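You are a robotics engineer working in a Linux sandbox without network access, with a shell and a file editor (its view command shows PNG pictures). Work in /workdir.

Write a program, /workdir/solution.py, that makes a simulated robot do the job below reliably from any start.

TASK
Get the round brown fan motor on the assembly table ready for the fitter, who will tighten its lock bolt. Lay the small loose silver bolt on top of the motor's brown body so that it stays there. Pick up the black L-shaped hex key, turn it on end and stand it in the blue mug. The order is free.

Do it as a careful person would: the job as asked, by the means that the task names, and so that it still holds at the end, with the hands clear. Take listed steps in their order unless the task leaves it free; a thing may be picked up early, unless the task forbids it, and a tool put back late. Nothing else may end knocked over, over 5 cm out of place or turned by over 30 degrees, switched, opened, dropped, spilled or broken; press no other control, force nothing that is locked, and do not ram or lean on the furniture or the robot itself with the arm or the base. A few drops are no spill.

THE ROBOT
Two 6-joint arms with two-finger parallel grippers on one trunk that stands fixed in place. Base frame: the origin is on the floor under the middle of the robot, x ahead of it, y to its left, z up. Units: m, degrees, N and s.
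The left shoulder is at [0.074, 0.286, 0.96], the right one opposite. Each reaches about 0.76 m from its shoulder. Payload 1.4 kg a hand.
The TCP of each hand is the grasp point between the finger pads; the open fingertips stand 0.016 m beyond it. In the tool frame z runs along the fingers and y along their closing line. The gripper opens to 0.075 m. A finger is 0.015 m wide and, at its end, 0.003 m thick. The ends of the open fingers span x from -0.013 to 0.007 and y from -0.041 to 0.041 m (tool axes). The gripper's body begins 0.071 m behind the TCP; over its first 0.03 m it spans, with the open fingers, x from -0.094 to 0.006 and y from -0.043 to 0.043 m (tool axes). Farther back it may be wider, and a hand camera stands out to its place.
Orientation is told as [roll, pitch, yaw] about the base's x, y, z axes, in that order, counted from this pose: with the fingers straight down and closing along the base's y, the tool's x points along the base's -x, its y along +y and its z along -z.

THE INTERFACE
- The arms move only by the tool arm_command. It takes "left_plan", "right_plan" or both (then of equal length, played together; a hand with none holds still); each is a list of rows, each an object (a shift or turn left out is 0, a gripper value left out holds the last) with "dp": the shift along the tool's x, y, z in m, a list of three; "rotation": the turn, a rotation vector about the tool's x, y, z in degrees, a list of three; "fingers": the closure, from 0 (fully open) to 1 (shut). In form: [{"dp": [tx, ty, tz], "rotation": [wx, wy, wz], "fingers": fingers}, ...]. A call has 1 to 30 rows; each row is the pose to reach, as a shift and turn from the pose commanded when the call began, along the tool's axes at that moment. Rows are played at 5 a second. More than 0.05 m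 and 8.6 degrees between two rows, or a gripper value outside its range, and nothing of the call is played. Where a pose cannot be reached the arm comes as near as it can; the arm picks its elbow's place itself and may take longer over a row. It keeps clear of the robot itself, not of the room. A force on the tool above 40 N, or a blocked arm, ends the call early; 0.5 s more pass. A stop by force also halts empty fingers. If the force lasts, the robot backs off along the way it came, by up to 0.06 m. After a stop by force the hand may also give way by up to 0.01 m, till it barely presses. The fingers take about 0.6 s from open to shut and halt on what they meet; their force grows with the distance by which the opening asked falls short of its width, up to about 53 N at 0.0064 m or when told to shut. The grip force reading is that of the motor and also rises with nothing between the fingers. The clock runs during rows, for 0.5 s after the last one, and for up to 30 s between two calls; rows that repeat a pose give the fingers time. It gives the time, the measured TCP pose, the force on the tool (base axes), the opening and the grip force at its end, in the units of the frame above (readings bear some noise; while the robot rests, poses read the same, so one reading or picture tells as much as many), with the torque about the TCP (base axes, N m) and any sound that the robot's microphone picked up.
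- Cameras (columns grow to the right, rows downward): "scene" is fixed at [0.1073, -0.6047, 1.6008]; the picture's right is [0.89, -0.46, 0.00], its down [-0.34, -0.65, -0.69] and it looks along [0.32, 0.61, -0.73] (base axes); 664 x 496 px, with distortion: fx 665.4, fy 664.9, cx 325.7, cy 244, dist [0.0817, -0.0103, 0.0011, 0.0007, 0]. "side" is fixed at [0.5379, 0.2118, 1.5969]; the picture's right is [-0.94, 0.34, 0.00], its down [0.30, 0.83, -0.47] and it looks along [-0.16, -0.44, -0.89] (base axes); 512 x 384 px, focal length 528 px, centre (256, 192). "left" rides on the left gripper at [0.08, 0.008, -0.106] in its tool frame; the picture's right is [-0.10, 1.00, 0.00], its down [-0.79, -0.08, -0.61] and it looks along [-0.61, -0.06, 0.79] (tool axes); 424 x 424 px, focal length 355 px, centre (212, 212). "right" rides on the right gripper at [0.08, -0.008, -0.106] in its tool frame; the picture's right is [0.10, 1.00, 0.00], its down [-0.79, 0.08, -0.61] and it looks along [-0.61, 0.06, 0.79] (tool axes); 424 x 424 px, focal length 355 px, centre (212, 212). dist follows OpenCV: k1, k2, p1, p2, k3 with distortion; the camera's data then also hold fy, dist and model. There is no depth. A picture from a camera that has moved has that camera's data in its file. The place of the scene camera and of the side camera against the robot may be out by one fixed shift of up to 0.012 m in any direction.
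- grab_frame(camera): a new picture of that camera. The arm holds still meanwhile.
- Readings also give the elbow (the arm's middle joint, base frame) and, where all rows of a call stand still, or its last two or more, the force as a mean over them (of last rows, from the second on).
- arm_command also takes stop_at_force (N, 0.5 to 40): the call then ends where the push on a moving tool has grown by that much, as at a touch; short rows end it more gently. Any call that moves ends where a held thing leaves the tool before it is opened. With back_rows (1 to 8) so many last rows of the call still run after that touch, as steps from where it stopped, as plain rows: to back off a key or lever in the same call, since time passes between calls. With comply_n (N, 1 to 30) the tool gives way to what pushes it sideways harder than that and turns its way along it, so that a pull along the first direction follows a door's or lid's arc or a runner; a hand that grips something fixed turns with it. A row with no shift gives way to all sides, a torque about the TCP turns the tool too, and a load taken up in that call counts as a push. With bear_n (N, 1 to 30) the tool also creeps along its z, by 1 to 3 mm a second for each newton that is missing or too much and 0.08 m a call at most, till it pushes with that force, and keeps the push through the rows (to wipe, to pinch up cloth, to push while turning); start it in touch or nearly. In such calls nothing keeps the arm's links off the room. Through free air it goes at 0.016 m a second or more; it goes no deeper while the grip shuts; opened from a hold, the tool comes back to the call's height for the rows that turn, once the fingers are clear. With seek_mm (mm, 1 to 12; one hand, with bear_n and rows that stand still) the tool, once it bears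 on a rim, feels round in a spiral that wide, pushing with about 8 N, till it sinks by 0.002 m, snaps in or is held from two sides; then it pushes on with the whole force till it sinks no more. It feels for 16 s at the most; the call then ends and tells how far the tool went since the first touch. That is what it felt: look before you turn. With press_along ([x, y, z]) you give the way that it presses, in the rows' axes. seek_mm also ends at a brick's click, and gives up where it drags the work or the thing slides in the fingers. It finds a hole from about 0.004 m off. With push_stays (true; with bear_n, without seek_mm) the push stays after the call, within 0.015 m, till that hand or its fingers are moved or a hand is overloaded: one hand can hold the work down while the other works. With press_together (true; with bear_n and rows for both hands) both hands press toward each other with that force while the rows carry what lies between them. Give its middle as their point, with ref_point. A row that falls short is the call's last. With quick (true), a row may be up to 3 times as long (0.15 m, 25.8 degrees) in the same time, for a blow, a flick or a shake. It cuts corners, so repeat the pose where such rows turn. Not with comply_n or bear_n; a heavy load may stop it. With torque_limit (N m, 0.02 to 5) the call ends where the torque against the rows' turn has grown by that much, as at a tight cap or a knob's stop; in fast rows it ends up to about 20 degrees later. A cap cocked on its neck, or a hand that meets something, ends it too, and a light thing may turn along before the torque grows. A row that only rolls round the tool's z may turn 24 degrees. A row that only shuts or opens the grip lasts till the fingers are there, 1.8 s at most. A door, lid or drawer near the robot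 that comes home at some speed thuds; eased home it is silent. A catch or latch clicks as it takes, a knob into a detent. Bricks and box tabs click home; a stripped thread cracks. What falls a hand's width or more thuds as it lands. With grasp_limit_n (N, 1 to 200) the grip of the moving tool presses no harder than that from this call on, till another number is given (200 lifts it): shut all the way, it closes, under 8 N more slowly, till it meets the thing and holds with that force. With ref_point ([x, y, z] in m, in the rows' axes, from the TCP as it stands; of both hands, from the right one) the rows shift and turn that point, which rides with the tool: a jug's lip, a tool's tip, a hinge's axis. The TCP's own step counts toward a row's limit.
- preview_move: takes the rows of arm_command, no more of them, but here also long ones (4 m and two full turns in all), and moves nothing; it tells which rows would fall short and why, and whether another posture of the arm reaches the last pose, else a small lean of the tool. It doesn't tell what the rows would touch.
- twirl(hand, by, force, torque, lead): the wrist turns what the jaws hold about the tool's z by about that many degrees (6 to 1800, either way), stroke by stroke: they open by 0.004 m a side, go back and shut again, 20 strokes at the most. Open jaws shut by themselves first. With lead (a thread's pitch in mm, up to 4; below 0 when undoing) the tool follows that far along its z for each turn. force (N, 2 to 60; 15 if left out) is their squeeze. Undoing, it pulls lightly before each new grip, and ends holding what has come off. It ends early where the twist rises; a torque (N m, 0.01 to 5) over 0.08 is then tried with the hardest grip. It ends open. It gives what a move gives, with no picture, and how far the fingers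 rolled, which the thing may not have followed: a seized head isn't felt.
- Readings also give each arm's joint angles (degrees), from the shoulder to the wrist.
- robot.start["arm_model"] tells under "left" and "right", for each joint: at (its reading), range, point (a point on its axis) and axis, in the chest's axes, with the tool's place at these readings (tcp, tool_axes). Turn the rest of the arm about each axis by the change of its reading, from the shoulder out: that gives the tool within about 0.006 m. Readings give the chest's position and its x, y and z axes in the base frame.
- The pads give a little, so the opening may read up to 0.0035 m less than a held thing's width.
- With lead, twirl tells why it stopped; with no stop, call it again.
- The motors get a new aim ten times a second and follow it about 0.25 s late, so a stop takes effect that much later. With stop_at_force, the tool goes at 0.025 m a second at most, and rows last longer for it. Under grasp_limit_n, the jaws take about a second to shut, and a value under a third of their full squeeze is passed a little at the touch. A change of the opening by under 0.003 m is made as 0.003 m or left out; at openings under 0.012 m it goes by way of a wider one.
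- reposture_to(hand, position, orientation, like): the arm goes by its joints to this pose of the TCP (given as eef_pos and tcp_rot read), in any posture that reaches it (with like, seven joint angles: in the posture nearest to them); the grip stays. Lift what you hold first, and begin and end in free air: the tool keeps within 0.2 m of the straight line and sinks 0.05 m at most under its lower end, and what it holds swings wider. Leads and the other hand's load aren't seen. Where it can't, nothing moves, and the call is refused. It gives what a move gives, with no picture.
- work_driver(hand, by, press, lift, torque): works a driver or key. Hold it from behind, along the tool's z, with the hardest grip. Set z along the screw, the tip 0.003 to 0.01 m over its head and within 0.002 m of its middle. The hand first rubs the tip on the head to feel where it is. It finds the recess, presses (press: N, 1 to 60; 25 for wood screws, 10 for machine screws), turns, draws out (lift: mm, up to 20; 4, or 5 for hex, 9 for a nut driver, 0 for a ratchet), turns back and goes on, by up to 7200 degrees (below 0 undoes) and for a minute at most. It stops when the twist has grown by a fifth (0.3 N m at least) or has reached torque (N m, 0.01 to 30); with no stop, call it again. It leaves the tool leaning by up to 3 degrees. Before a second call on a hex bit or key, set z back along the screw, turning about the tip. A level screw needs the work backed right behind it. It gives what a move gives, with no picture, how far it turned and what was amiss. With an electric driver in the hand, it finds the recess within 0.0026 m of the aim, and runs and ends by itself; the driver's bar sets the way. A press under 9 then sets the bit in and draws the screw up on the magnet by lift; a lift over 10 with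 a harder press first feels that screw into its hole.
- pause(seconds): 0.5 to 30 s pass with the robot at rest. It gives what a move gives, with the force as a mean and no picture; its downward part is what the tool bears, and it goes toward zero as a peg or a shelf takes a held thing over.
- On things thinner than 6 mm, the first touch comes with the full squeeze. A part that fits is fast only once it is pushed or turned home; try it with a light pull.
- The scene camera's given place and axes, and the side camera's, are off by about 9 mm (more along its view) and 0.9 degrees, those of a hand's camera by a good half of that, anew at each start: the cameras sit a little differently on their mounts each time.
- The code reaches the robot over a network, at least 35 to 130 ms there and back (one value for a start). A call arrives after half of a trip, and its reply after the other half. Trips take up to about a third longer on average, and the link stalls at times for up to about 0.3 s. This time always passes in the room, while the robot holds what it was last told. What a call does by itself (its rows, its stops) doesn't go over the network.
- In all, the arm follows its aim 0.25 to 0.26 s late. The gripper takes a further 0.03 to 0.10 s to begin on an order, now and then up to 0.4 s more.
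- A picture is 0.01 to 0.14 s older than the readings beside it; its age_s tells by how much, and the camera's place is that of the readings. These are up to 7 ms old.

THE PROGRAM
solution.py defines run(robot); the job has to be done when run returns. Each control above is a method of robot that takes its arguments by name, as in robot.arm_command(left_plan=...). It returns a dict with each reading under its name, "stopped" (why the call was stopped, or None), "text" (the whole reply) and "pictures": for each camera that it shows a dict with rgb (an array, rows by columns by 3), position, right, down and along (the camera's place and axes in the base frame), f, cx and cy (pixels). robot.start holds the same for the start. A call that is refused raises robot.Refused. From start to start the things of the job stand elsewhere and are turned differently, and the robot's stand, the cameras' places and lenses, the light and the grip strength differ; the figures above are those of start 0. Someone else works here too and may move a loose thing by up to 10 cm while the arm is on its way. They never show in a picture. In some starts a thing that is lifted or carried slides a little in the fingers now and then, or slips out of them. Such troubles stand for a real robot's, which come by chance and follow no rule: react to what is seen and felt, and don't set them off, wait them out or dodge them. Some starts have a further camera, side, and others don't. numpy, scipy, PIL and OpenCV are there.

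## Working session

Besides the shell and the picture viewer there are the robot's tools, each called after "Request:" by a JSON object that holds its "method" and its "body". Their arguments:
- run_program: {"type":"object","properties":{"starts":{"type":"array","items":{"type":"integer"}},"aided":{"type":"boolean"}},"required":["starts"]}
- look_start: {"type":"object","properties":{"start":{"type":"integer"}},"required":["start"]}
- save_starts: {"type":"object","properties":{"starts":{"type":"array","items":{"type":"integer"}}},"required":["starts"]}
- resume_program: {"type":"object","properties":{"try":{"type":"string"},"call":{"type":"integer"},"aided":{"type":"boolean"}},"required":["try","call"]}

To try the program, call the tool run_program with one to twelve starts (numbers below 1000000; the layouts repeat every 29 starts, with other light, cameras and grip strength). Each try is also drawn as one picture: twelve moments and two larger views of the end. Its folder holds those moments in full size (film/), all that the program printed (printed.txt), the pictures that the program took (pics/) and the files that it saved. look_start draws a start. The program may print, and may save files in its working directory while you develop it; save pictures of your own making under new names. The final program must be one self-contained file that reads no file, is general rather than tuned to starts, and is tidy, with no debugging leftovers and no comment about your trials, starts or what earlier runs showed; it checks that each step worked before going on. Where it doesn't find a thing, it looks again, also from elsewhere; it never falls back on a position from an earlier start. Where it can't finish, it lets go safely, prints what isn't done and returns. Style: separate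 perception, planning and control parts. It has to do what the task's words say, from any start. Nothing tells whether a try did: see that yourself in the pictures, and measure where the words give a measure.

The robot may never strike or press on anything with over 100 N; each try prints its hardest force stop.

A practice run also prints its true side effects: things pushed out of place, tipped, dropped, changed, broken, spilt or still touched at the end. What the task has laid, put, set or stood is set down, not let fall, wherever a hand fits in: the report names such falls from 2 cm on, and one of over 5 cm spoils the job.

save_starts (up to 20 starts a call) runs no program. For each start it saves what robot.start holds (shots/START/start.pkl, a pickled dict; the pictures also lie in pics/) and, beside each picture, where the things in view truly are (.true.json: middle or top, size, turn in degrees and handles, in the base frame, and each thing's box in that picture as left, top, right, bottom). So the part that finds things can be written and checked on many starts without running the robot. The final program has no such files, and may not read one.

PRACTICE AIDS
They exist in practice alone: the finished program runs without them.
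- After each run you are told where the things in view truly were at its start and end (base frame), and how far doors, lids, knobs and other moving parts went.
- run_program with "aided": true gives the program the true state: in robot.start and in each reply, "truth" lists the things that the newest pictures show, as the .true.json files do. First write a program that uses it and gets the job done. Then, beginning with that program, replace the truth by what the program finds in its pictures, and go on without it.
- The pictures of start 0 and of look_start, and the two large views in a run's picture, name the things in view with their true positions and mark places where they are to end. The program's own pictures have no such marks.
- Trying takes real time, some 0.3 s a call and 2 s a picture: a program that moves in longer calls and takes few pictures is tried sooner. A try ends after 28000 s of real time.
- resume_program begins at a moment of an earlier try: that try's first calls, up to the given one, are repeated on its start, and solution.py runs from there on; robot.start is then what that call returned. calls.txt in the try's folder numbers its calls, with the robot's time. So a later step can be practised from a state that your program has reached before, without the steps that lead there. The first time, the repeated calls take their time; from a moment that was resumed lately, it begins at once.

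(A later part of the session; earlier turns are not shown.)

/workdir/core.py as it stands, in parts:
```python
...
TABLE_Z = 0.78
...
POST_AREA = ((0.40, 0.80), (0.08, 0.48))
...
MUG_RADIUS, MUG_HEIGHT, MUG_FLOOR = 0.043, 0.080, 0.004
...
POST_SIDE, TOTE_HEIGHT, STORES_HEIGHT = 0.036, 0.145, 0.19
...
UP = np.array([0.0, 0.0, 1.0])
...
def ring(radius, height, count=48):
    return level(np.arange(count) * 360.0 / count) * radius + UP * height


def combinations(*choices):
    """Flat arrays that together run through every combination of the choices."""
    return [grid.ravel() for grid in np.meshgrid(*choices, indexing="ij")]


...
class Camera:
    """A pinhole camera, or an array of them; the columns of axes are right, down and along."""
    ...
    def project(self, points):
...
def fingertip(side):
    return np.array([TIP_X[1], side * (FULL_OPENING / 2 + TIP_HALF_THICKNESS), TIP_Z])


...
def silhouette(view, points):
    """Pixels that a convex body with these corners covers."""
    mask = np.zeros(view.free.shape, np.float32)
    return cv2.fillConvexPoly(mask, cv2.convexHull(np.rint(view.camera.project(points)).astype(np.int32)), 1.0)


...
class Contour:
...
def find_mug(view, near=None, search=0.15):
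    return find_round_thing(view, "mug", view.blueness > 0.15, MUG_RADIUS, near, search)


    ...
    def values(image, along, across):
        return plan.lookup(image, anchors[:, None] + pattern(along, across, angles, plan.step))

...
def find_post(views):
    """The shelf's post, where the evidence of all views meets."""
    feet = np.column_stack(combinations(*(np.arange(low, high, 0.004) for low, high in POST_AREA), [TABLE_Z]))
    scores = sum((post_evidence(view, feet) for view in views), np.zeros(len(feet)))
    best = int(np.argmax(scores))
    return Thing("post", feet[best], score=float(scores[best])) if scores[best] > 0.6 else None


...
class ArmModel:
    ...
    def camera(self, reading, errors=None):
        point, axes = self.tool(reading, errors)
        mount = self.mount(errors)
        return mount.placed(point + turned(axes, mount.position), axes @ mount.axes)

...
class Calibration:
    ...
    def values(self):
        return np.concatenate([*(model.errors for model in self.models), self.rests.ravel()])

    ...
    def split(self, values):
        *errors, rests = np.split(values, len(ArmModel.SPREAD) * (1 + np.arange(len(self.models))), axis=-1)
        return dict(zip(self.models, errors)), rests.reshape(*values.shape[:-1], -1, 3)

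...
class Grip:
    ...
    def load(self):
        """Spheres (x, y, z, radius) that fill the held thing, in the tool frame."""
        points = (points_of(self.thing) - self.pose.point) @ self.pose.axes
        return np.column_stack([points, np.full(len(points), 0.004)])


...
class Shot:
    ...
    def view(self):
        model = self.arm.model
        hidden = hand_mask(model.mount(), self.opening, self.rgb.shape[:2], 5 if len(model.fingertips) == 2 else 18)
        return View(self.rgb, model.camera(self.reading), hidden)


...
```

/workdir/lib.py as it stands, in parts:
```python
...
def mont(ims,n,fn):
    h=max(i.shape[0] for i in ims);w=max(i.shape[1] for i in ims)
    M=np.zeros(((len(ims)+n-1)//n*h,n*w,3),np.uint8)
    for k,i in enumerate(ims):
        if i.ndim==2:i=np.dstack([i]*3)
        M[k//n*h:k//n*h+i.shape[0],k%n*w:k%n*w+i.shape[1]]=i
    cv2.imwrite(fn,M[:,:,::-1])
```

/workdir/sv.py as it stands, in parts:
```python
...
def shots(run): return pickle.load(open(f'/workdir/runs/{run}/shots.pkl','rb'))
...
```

```bash
cd /workdir && export OMP_NUM_THREADS=1 && python3 build.py dev >/dev/null; time python3 pf.py; cat sv.py; cat src/dev_tail.py
```

```text
114 margin [0.     0.0665 0.216  0.3875 0.54  ] err [  6.  13.  20. 121.] least 1.01
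-0.0 034_start2078 L19 [ 67. 101.] 0.44 0.58 | far 0.30 0.72 [ 67. 101.]
0.01 020_start233 L1 [  3. -13.] 0.65 0.49 | far 0.39 0.74 [127. 111.]
0.01 023_start309 L19 [-1.  5.] 0.55 0.50 | far 0.31 0.72 [143. 109.]
0.02 029_start2052 L22 [-3.  3.] 0.57 0.55 | far 0.19 0.90 [145. 143.]
0.03 023_start316 L26 [  9. -35.] 0.59 0.69 | far 0.67 0.57 [-39. -39.]
0.06 019_start224 L21 [-41. -11.] 0.96 0.30 | far 0.87 0.33 [-49. -15.]
0.07 029_start2049 L19 [-5. -3.] 0.47 0.54 | far 0.57 0.37 [-105.   57.]
"sv.py ncols scale filter runs... : montage of kept shots with found marks"
import sys,pickle,lib,cv2,re
from core import *
def shots(run): return pickle.load(open(f'/workdir/runs/{run}/shots.pkl','rb'))
def view(d): return View(d['rgb'],Camera(*d['cam']),hand_mask(Camera(*d['mount']),d['opening'],(424,424),5))
def draw(im,cam,name,place,h):
    if name=='bolt': P=bolt_outline(cam,place,h)[0]
    elif name=='key': P=place+np.linspace(0,KEY_LONG,8)[:,None]*level(h)
    elif name in('motor','bolt_on_motor'): P=np.r_[ring(.0718,.032,24),ring(.008,.115,8)]+place
    else: P=np.r_[ring(RIM_RADIUS,RIM_HEIGHT,24),ring(.039,.002,12)]+place
    for u in cam.project(P): cv2.circle(im,tuple(np.rint(u).astype(int)),1,(255,0,0) if name in('key','bolt') else (0,255,0),-1)
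if __name__=='__main__':
    ims=[]; sc=float(sys.argv[2])
    for run in sys.argv[4:]:
        for d in shots(run):
            if not re.search(sys.argv[3],d['name']+str(d['i'])): continue
            im=d['rgb'].copy()
            if d['found']: draw(im,Camera(*d['cam']),d['name'],*d['found'][:2])
            im=cv2.resize(im,None,fx=sc,fy=sc,interpolation=cv2.INTER_AREA)
            cv2.putText(im,f"{run.split('start')[1]}:{d['i']} {d['name'][:6]} {d.get('evidence',d['found'][2] if d['found'] else 0):.2f}",(3,14),0,.5,(255,255,0),1); ims.append(im)
    lib.mont(ims,int(sys.argv[1]),'/workdir/view/a.png')
import sys, time, pickle; sys.path.insert(0,'/workdir')
import dev
_run=run; _T={}; _R=[None]; _shots=[]
def _true(T):
    for t in T or []:
        if 'centre' not in t: continue
        n=t['name']; c=np.array(t['centre']); y=t['yaw']
        if n=='fan motor': _T['motor']=(c*[1,1,0]+UP*.78,None,t)
        if n=='enamel mug': _T['mug']=((c-0.016*level(y))*[1,1,0]+UP*.78,y,t)
        if n=='hex key': _T['key']=(c+.0447*level(y)-.0152*level(y+90),y+180,t)
        if n=='mounting bolt': _T['bolt']=(c,y,t)
_f=open('trace.txt','w')
def _p(*a): print(len(_R[0].log)-1,*a,file=_f,flush=True)
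def _ps(p): return f'({p.point[0]:.3f} {p.point[1]:.3f} {p.point[2]:.3f} y{p.yaw:.0f} l{p.lean:.0f})'
def _ts(t):
    if t is None: return 'None'
    s=f'{t.place.round(3)} h{t.heading or 0:.0f} s{t.score:.2f}'
    if t.name in _T: s+=f' err{((t.place-_T[t.name][0])*1e3).round(0)}'
    return s
def _wrap(o,n,f):
    g=getattr(o,n) if not isinstance(o,dict) else o[n]
    def w(*a,**k):
        r=g(*a,**k); _true(_R[0].log[-1][2].get('truth')); f(r,*a,**k); return r
    if isinstance(o,dict): o[n]=w
    else: setattr(o,n,w)
def _gl(r,b,arm,name,near,search):
    _p('glance',arm.hand,name,_ts(r),_ps(arm.pose),f'mis{b.calibration.misfit:.0f} n{len(b.calibration.rests)} t{len(arm.model.fingertips)}')
    _keep(b.last_shot,name,r,near)
def _keep(s,name,r,near=None):
    c=s.arm.model; cam=c.camera(s.reading); m=c.mount()
    _shots.append(dict(i=len(_R[0].log)-1,name=name,rgb=s.rgb,cam=(cam.position,cam.axes,cam.focal,cam.centre),mount=(m.position,m.axes,m.focal,m.centre),opening=s.opening,near=near,found=r and (r.place,r.heading,r.score),hand=s.arm.hand,read=(s.reading.point,s.reading.axes),truth={k:v[:2] for k,v in _T.items()}))
_wrap(Bench,'glance',_gl)
_cf=Bench.confirm
def _cf2(b,arm,name):
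    t=b.things[name]; r=None
    try: r=_cf(b,arm,name); return r
    finally:
        _true(_R[0].log[-1][2].get('truth'))
        _p('confirm',name,_ts(r),'shift',r and ((r.place-t.place)*1e3).round(1)); _keep(b.last_shot,name,r,(t.place,t.heading,t.side)); _shots[-1]['confirm']=1
Bench.confirm=_cf2
def _sv(r,b):
    _p('survey',*[f'\n     {n} {_ts(t)}' for n,t in b.things.items()],'tote',len(b.tote),b.tote[:,1].max() if len(b.tote) else '')
    for s in b.survey_shots: _keep(s,'survey',None)
_wrap(Bench,'survey',_sv)
_wrap(Bench,'map_furniture',lambda r,b:_p('post',_ts(b.things.get('post'))))
_wrap(Arm,'move',lambda r,arm,g,**k:np.linalg.norm(arm.pose.point-g.point)>.022 and _p('MISS',arm.hand,_ps(g),_ps(arm.pose)))
_last=[None]
_wrap(Arm,'lower_to',lambda r,arm,p,h:(_last.__setitem__(0,p),_p('lower',_ps(p),'miss',((arm.pose.point-p.point)*1e3).round(1))))
def _fd(r,arm,floor,**k):
    _p('feel',r,'miss',((arm.pose.point-_last[0].point)*1e3).round(1),'F',arm.force,'w',arm.opening)
    if EXTRA and arm.grip and r: rgb,rd=arm.picture(); _keep(Shot(arm,rgb,rd,arm.opening),'feel',None); _true(_R[0].log[-1][2].get('truth')); _p('   held',_tr(arm.grip.thing.name))
_wrap(Arm,'feel_down',_fd)
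def _co(r,arm,g):
    _p('closed',arm.hand,g.thing.name,arm.opening,'rev',int(np.linalg.norm(g.load[0,:3])<.04),'worth',round(g.worth,2),_ps(g.pose))
_wrap(Arm,'close_on',_co)
def _tr(n): t=_T.get(n); return '' if t is None else [t[2].get(k) for k in('centre','yaw','tilt','foot_top_z')]
for _c in CHORES: _wrap(_c,'evidence',lambda r,v,t,_n=_c.evidence.__name__:(_p(_n,round(r,2),_tr(_n[:_n.index('_')])),_shots[-1].update(name=_n,evidence=r)))
_wrap(globals(),'lay_on_table',lambda r,b,a,p,s:_p('laid on table',s.name,_ps(p)))
def _init(s,*a): Exception.__init__(s,*a); _p('SETBACK',*a)
Setback.__init__=_init
_wrap(globals(),'straddle',lambda r,b,a,g:_p('along',round(float((a.pose.point-grip_like(g,b.planner(a),b.things[g.thing.name]).pose.point)@level(r.pose.yaw))*1e3,1),g.thing.name))
def _bw(r,view,ends):
    bar=np.linspace(*ends,60); bar=bar[bar[:,2]<TABLE_Z+MUG_HEIGHT-.012]; st=bar+np.array([-.01,0,.01])[:,None,None]*view.camera.axes[:,0]
    f=view.at(view.free,st); _p('wall',r,f.sum(1).round(),((view.at(view.colour[...,2]-view.colour[...,0],st)>20)*f).sum(1).round(),_tr('key'))
_wrap(globals(),'behind_mug_wall',_bw)
EXTRA=False
def run(robot):
    _R[0]=dev.Rec(robot); _true(robot.start.get('truth')); t0=time.process_time()
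    try: _run(_R[0])
    finally:
        _p('cpu',round(time.process_time()-t0)); pickle.dump(_shots,open('shots.pkl','wb'))
        for n,k,o in _R[0].log[1:]:
            if k.get('camera') in('left','right'): o['pictures']={}
        _R[0].save()
real	0m28.193s
user	0m42.497s
sys	0m7.396s
```

```bash
cd /workdir && export OMP_NUM_THREADS=1 && cat > pw.py <<'E'
"pw.py runs: survey views with true post (green) and found (red)"
import sys,pickle,sv,lib,cv2
from core import *
PT=pickle.load(open('post.pkl','rb')); ims=[]
for r in sys.argv[1:]:
    S=[d for d in sv.shots(r) if d['name']=='survey' and d['hand']=='left' and d['read'][1][2,2]>-.85]
    t=PT[int(r.split('start')[1])%29][0]; f=find_post([sv.view(d) for d in S])
    for d in S:
        im=d['rgb'].copy(); c=Camera(*d['cam'])
        for p,col in ((np.r_[t[:2],.78],(0,255,0)),(f and f.place,(255,0,0))):
            if p is None: continue
            for u in c.project(p+np.linspace(0,.26,8)[:,None]*UP): cv2.circle(im,tuple(np.rint(u).astype(int)),2,col,-1)
        ims.append(im)
lib.mont(ims,4,'/workdir/view/a.png')
E
python3 pw.py 034_start2078 020_start233 029_start2052 023_start316 019_start224 034_start2072
```

```text
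(no output)
```

View /workdir/view/a.png

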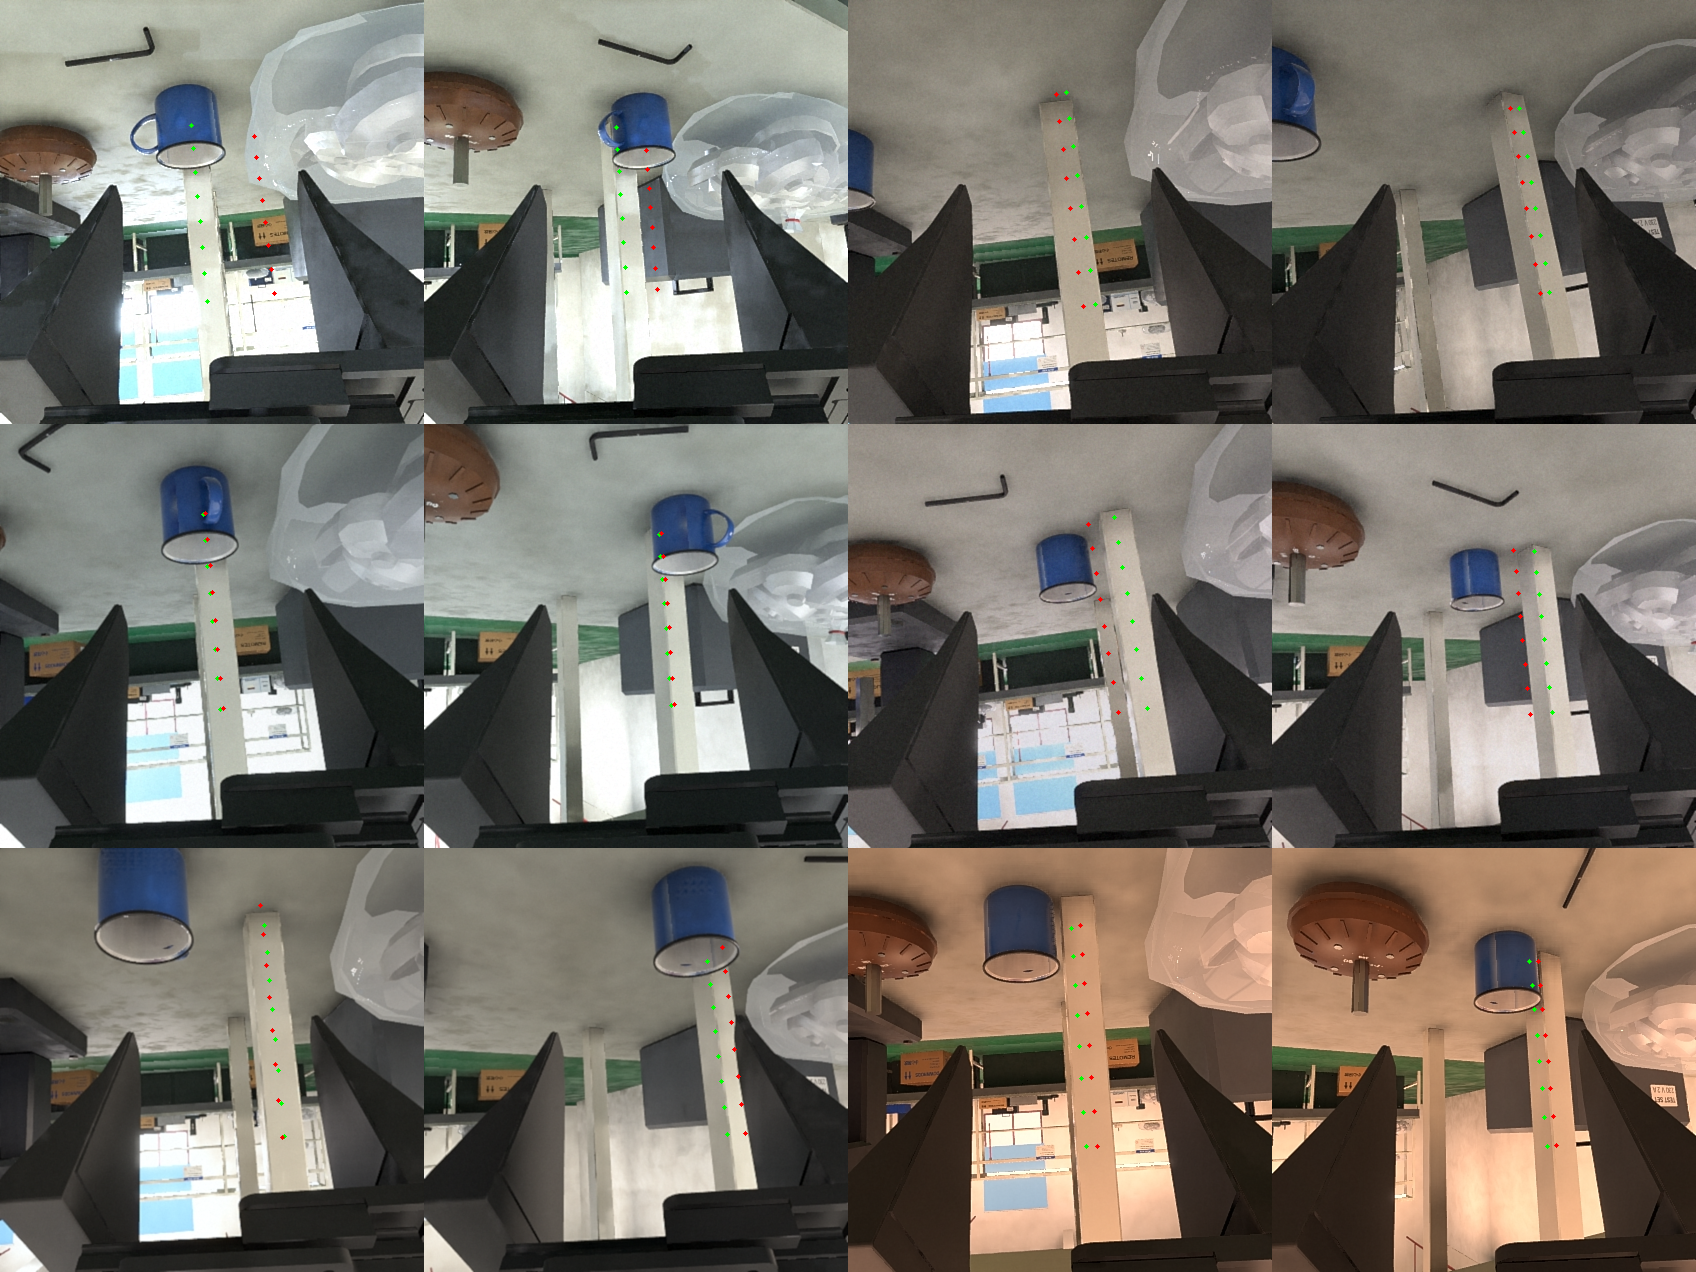

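```bash
cd /workdir && export OMP_NUM_THREADS=1 && cat > pcache.py <<'E'
import sys,glob,pickle,os,sv
from core import *
from multiprocessing import Pool
def one(r):
    if not os.path.exists(r+'/shots.pkl'): return
    S=[d for d in sv.shots(r[5:]) if d['name']=='survey' and d['hand']=='left' and d['read'][1][2,2]>-.85]
    for d in S:
        m=find_mug(sv.view(d)); d['mug']=m and (m.place,m.score)
    return r[5:],S
if __name__=='__main__':
    with Pool(2) as p: R=list(filter(None,p.map(one,sorted(sum((glob.glob(f'runs/{a}*') for a in('016','017','019','02','03')),[])))))
    pickle.dump(R,open('pcache.pkl','wb')); print(len(R),[len(s) for _,s in R].count(2),sum(d['mug'] is None for _,s in R for d in s))
E
python3 pcache.py
cat > pg.py <<'E'
import sys,pickle,sv
from core import *
from multiprocessing import Pool
PT=pickle.load(open('post.pkl','rb'))
feet=np.column_stack(combinations(*(np.arange(low,high,0.004) for low,high in POST_AREA),[TABLE_Z]))
def parts(view,mug):
    sight = (feet - view.camera.position) * [1, 1, 0]
    sight /= np.linalg.norm(sight, axis=1, keepdims=True)
    across = np.cross(UP, sight)
    half_width = POST_SIDE / 2 * np.abs(across).sum(1, keepdims=True)
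    free=view.free
    if mug is not None and mug[1]>.4:
        free=free*(1-silhouette(view,mug[0]+np.r_[ring(MUG_RADIUS+.003,0),ring(MUG_RADIUS+.004,MUG_HEIGHT+.003)]))
    light = np.log(cv2.GaussianBlur(view.colour.mean(2), (0, 0), 0.8) + 10)
    slope = np.dstack([cv2.Sobel(light, cv2.CV_32F, *order, scale=0.125) * free for order in ((1, 0), (0, 1))])
    pale = ((view.tinted < 0.25) & (view.light > 0.5 * np.percentile(view.light, 70))).astype(np.float32)
    def at(image, points):
        pixels = np.clip(view.camera.project(points), -1e4, 1e4).astype(np.float32)
        return cv2.remap(image, pixels, None, cv2.INTER_LINEAR)
    def bar(heights):
        axis = feet + heights[:, None, None] * UP
        upward = view.camera.project(axis + 0.01 * UP) - view.camera.project(axis)
        normal = upward[..., ::-1] * [1, -1] / (np.linalg.norm(upward, axis=-1, keepdims=True) + 1e-9)
        seen, sides = at(free, axis), []
        for side in (-1, 1):
            steep = np.max([np.abs((at(slope, axis + side * across * (half_width + play)) * normal).sum(-1))
                            for play in np.linspace(-0.003, 0.003, 5)], axis=0)
            sides.append((np.clip((steep - 0.008) / 0.025, 0, 1) * seen).sum(0) / (seen.sum(0) + 0.3))
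        rough=[]
        for s in(-.5,0,.5):
            P=axis+s*across*half_width; L=at(light,P); w=(at(free,P)>.99)*1.0
            mean=(L*w).sum(0)/(w.sum(0)+1e-9); rough.append((np.abs(L-mean)*w).sum(0)/(w.sum(0)+1e-9))
        return np.array([np.minimum(*sides), (at(pale, axis) * seen).sum(0) / (seen.sum(0) + 1e-9), seen.mean(0),np.mean(rough,0),np.mean(sides,0)],np.float16)
    return np.array([bar(np.linspace(0.008, 0.05, 5)),bar(np.linspace(0.06, 0.26, 11)),bar(np.linspace(-0.06, -0.025, 4))])
def one(a):
    r,S=a; return r,np.array([parts(sv.view(d),d['mug']) for d in S])
if __name__=='__main__':
    with Pool(2) as p: R=p.map(one,pickle.load(open('pcache.pkl','rb')))
    pickle.dump(R,open('pparts.pkl','wb'))
E
time python3 pg.py
cat > ph.py <<'E'
import pickle,numpy as np
from pg import feet,PT
R=pickle.load(open('pparts.pkl','rb'))
def test(label,f,comb=lambda E:E.sum(0),show=0):
    out=[]
    for r,P in R:
        P=P.astype(np.float32); E=np.array([f(*p) for p in P]); s=comb(E); t=PT[int(r.split('start')[1])%29][0]; d=np.linalg.norm(feet[:,:2]-t[:2],axis=1)
        n=np.where(d<.03,s,0).argmax(); fa=np.where(d>.05,s,0).argmax()
        out.append((round(float(s[n]-s[fa]),2),r,d[s.argmax()]*1e3,float(s[n]),float(s[fa]),E[:,n].round(2),E[:,fa].round(2),((feet[fa]-t)[:2]*1e3).round()))
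    out.sort(key=lambda o:o[0])
    print(label,'margin',np.percentile([o[0] for o in out],[0,2,5,10,50]).round(2),'err',np.percentile([o[2] for o in out],[50,90,97,100]).round(),'true',np.percentile([o[3] for o in out],[0,5,50]).round(2),'false',np.percentile([o[4] for o in out],[50,95,100]).round(2))
    for o in out[:show]: print('  ',o[0],o[1],round(o[2]),*o[5:])
if __name__=='__main__':
    T=[(P[v,1,3][np.where(np.linalg.norm(feet[:,:2]-PT[int(r.split('start')[1])%29][0][:2],axis=1)<.03,(P[:,1,0]*P[:,1,1]).sum(0),0).argmax()]) for r,P in R for v in range(len(P))]
    print('rough true',np.percentile(np.array(T,float),[10,50,75,90,97,100]).round(3))
    old=lambda l,h,b:.6*h[0]*h[1]*np.minimum(h[2]/.3,1)+.4*l[0]*l[1]*l[2]*(1-b[0])
    test('masked',old)
    for a,c in((.05,.1),(.08,.1),(.04,.2)):
        pl=lambda h:np.clip(1-(h[3]-a)/c,0,1)
        test(f'plain {a} {c}',lambda l,h,b:old(l,h,b)*pl(h))
        test(f' neutral',lambda l,h,b:(old(l,h,b)+.2*(1-l[2])*h[0]*h[1]*np.minimum(h[2]/.3,1))*pl(h))
        test(f' geo',lambda l,h,b:(old(l,h,b)+.2*(1-l[2])*h[0]*h[1]*np.minimum(h[2]/.3,1))*pl(h),lambda E:np.sqrt(E+.01).mean(0)**2*2,show=3)
E
python3 ph.py
```

```text
114 114 1
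rough true [0.015 0.027 0.037 0.046 0.058 0.077]
masked margin [-0.24 -0.01  0.04  0.14  0.54] err [  6.  13.  28. 204.] true [0.92 1.07 1.51] false [0.99 1.19 1.34]
plain 0.05 0.1 margin [-0.02  0.12  0.17  0.24  0.66] err [ 6. 13. 20. 46.] true [0.9  1.06 1.5 ] false [0.86 1.04 1.2 ]
 neutral margin [-0.08  0.14  0.22  0.48  0.68] err [ 6. 13. 18. 46.] true [1.07 1.2  1.57] false [0.87 1.07 1.29]
 geo margin [-0.16  0.15  0.2   0.56  0.86] err [ 6. 13. 18. 51.] true [1.08 1.15 1.58] false [0.7  1.02 1.27]
   -0.16 019_start224 51 [0.95 0.25] [0.87 0.42] [-49. -15.]
   0.11 021_start282 33 [0.83 0.33] [0.82 0.25] [-53. -11.]
   0.15 020_start195 6 [0.92 0.27] [0.8  0.23] [-49. -11.]
plain 0.08 0.1 margin [-0.02  0.12  0.16  0.23  0.62] err [ 6. 13. 20. 46.] true [0.92 1.07 1.51] false [0.89 1.07 1.2 ]
 neutral margin [-0.08  0.13  0.18  0.42  0.66] err [ 6. 13. 18. 46.] true [1.14 1.22 1.57] false [0.9  1.16 1.29]
 geo margin [-0.16  0.11  0.18  0.46  0.78] err [ 6. 13. 18. 51.] true [1.11 1.16 1.59] false [0.8  1.15 1.27]
   -0.16 019_start224 51 [0.95 0.25] [0.87 0.42] [-49. -15.]
   0.1 020_start233 13 [0.65 0.49] [0.33 0.74] [127. 111.]
   0.11 019_start195 6 [0.95 0.27] [0.84 0.25] [-49. -15.]
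plain 0.04 0.2 margin [0.02 0.12 0.17 0.22 0.61] err [ 6. 13. 20. 46.] true [0.9  1.06 1.5 ] false [0.88 1.06 1.16]
 neutral margin [-0.05  0.14  0.18  0.44  0.67] err [ 6. 13. 18. 46.] true [1.07 1.2  1.57] false [0.89 1.09 1.25]
 geo margin [-0.13  0.11  0.18  0.5   0.81] err [ 6. 13. 18. 46.] true [1.07 1.15 1.58] false [0.77 1.06 1.23]
   -0.13 019_start224 46 [0.95 0.25] [0.83 0.42] [-49. -15.]
   0.1 020_start233 13 [0.58 0.49] [0.28 0.74] [127. 111.]
   0.11 019_start195 6 [0.9  0.25] [0.49 0.44] [-45.  37.]
real	0m25.258s
user	0m46.691s
sys	0m0.591s
```

```bash
cd /workdir && export OMP_NUM_THREADS=1 && cat > pi.py <<'E'
import pickle
from core import *
PT=pickle.load(open('post.pkl','rb')); C=[]
for r,S in pickle.load(open('pcache.pkl','rb')):
    t=PT[int(r.split('start')[1])%29][0]
    C.append([Camera(*d['cam']).project(np.r_[t[:2],.78+.15])[0] for d in S]+[Camera(*d['mount']).project(fingertip(s))[0] for d in S[:1] for s in(-1,1)])
print(np.percentile(C,[0,5,50,95,100],axis=0).round())
import collections
print(collections.Counter(tuple(np.round(v[0][:2],2)) for v in PT.values()))
E
python3 pi.py
```

```text
[[165. 189.  77. 281.]
 [180. 195.  97. 293.]
 [225. 245. 115. 309.]
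 [273. 275. 130. 326.]
 [284. 298. 140. 340.]]Traceback (most recent call last):
  File "/workdir/pi.py", line 9, in <module>
    print(collections.Counter(tuple(np.round(v[0][:2],2)) for v in PT.values()))
                                                                   ^^^^^^^^^
AttributeError: 'list' object has no attribute 'values'
```

```bash
cd /workdir && cat runs/02*/printed.txt runs/03*/printed.txt 2>/dev/null | grep Setback | sed 's/[0-9.]\+/N/g' | sort | uniq -c | sort -rn | head -30; grep -l "fell short\|blocked\|force" runs/0[23]*/printed.txt; grep -n "SETBACK\|glance\|post" runs/034_start2072/trace.txt | cut -c1-150 | head -30
```

```text
     47 Setback: the key is no longer where it was
     26 Setback: the left arm was stopped: stopped in row N (left hand): the held thing left the tool; the commanded pose is now the measured one
     20 Setback: the right arm fell short
     20 Setback: no way to take the key to the mug
     13 Setback: the key was not found
     11 Setback: the right arm was stopped: stopped in row N (right hand): the held thing left the tool; the commanded pose is now the measured one
     10 Setback: the left arm was stopped: stopped in row N (left hand): the arm was blocked (forearm on something outside); the commanded pose is now the measured one
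      4 Setback: the bolt was not found
      3 Setback: the right hand closed to N m
      2 Setback: the left arm fell short
      1 Setback: the left hand closed to N m
      1 Setback: the left arm was stopped: stopped in row N (left hand): the force on the tool passed its limit at N N (the readings are from after the stop); the commanded pose is now the measured one
      1 Setback: the left arm was stopped: stopped in row N (left hand): the arm was blocked; the commanded pose is now the measured one
      1 Setback: the bolt did not stay in sight
runs/020_start238/printed.txt
runs/034_start2072/printed.txt
1:14 post None
7:16 glance right motor [0.559 0.021 0.781] h0 s0.91 err[-1.  1.  1.] (0.482 -0.045 0.961 y32 l18) mis7 n1 t2
8:18 glance right bolt [ 0.52  -0.125  0.784] h-50 s1.00 err[3. 0. 0.] (0.479 -0.135 0.896 y22 l9) mis7 n2 t2
9:18 post None
12:20 glance right bolt [ 0.519 -0.126  0.784] h-50 s0.96 err[ 2. -1.  0.] (0.523 -0.122 0.836 y-51 l20) mis8 n2 t2
23:50 glance right bolt [ 0.465 -0.035  0.784] h10 s1.00 err[2. 0. 0.] (0.427 -0.062 0.906 y32 l10) mis8 n3 t2
25:52 SETBACK the left arm fell short
26:53 SETBACK the left arm was stopped: stopped in row 2 (left hand): the arm was blocked (forearm on something outside); the commanded pose is now th
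27:54 SETBACK the left arm was stopped: stopped in row 3 (left hand): the arm was blocked (forearm on something outside); the commanded pose is now th
28:55 SETBACK the left arm was stopped: stopped in row 2 (left hand): the arm was blocked (forearm on something outside); the commanded pose is now th
29:56 SETBACK the left arm was stopped: stopped in row 2 (left hand): the arm was blocked (forearm on something outside); the commanded pose is now th
30:57 SETBACK the left arm was stopped: stopped in row 2 (left hand): the arm was blocked (forearm on something outside); the commanded pose is now th
31:58 SETBACK the left arm was stopped: stopped in row 2 (left hand): the arm was blocked (forearm on something outside); the commanded pose is now th
32:61 glance right motor [0.559 0.02  0.781] h0 s0.87 err[-1. -0.  1.] (0.471 -0.041 0.963 y32 l21) mis8 n3 t2
33:63 glance right bolt [ 0.464 -0.032  0.784] h11 s0.99 err[1. 3. 0.] (0.431 -0.059 0.906 y34 l10) mis10 n3 t2
34:63 post None
35:65 glance right bolt [ 0.464 -0.033  0.784] h10 s0.98 err[1. 2. 0.] (0.428 -0.056 0.902 y34 l10) mis10 n3 t2
36:67 glance right bolt [ 0.464 -0.033  0.784] h11 s0.75 err[1. 2. 0.] (0.451 -0.032 0.821 y10 l29) mis10 n3 t2
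47:96 glance right motor [0.558 0.02  0.78 ] h0 s0.88 err[-2.  0.  0.] (0.471 -0.041 0.972 y32 l21) mis11 n3 t2
48:98 glance right bolt [ 0.43  -0.077  0.784] h21 s1.00 err[2. 1. 0.] (0.393 -0.099 0.898 y32 l9) mis11 n4 t2
49:98 post None
50:100 glance right bolt [ 0.429 -0.079  0.784] h24 s1.00 err[ 1. -1.  0.] (0.435 -0.082 0.834 y-68 l10) mis11 n4 t2
58:116 glance right motor [0.563 0.016 0.781] h0 s0.71 err[ 3. -4.  1.] (0.501 -0.018 0.904 y32 l30) mis17 n4 t2
63:133 glance right motor [0.562 0.018 0.781] h0 s0.79 err[ 2. -2.  1.] (0.509 -0.019 0.940 y32 l22) mis17 n4 t2
65:135 SETBACK the left arm fell short
66:136 SETBACK the left arm was stopped: stopped in row 2 (left hand): the arm was blocked (forearm on something outside); the commanded pose is now t
67:137 SETBACK the left arm was stopped: stopped in row 3 (left hand): the arm was blocked (forearm on something outside); the commanded pose is now t
68:138 SETBACK the left arm was stopped: stopped in row 2 (left hand): the arm was blocked (forearm on something outside); the commanded pose is now t
69:139 SETBACK the left arm was stopped: stopped in row 2 (left hand): the arm was blocked; the commanded pose is now the measured one
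71:141 glance left mug [0.541 0.199 0.778] h0 s0.96 err[-1.  0. -2.] (0.450 0.229 0.978 y-8 l18) mis19 n5 t2
```

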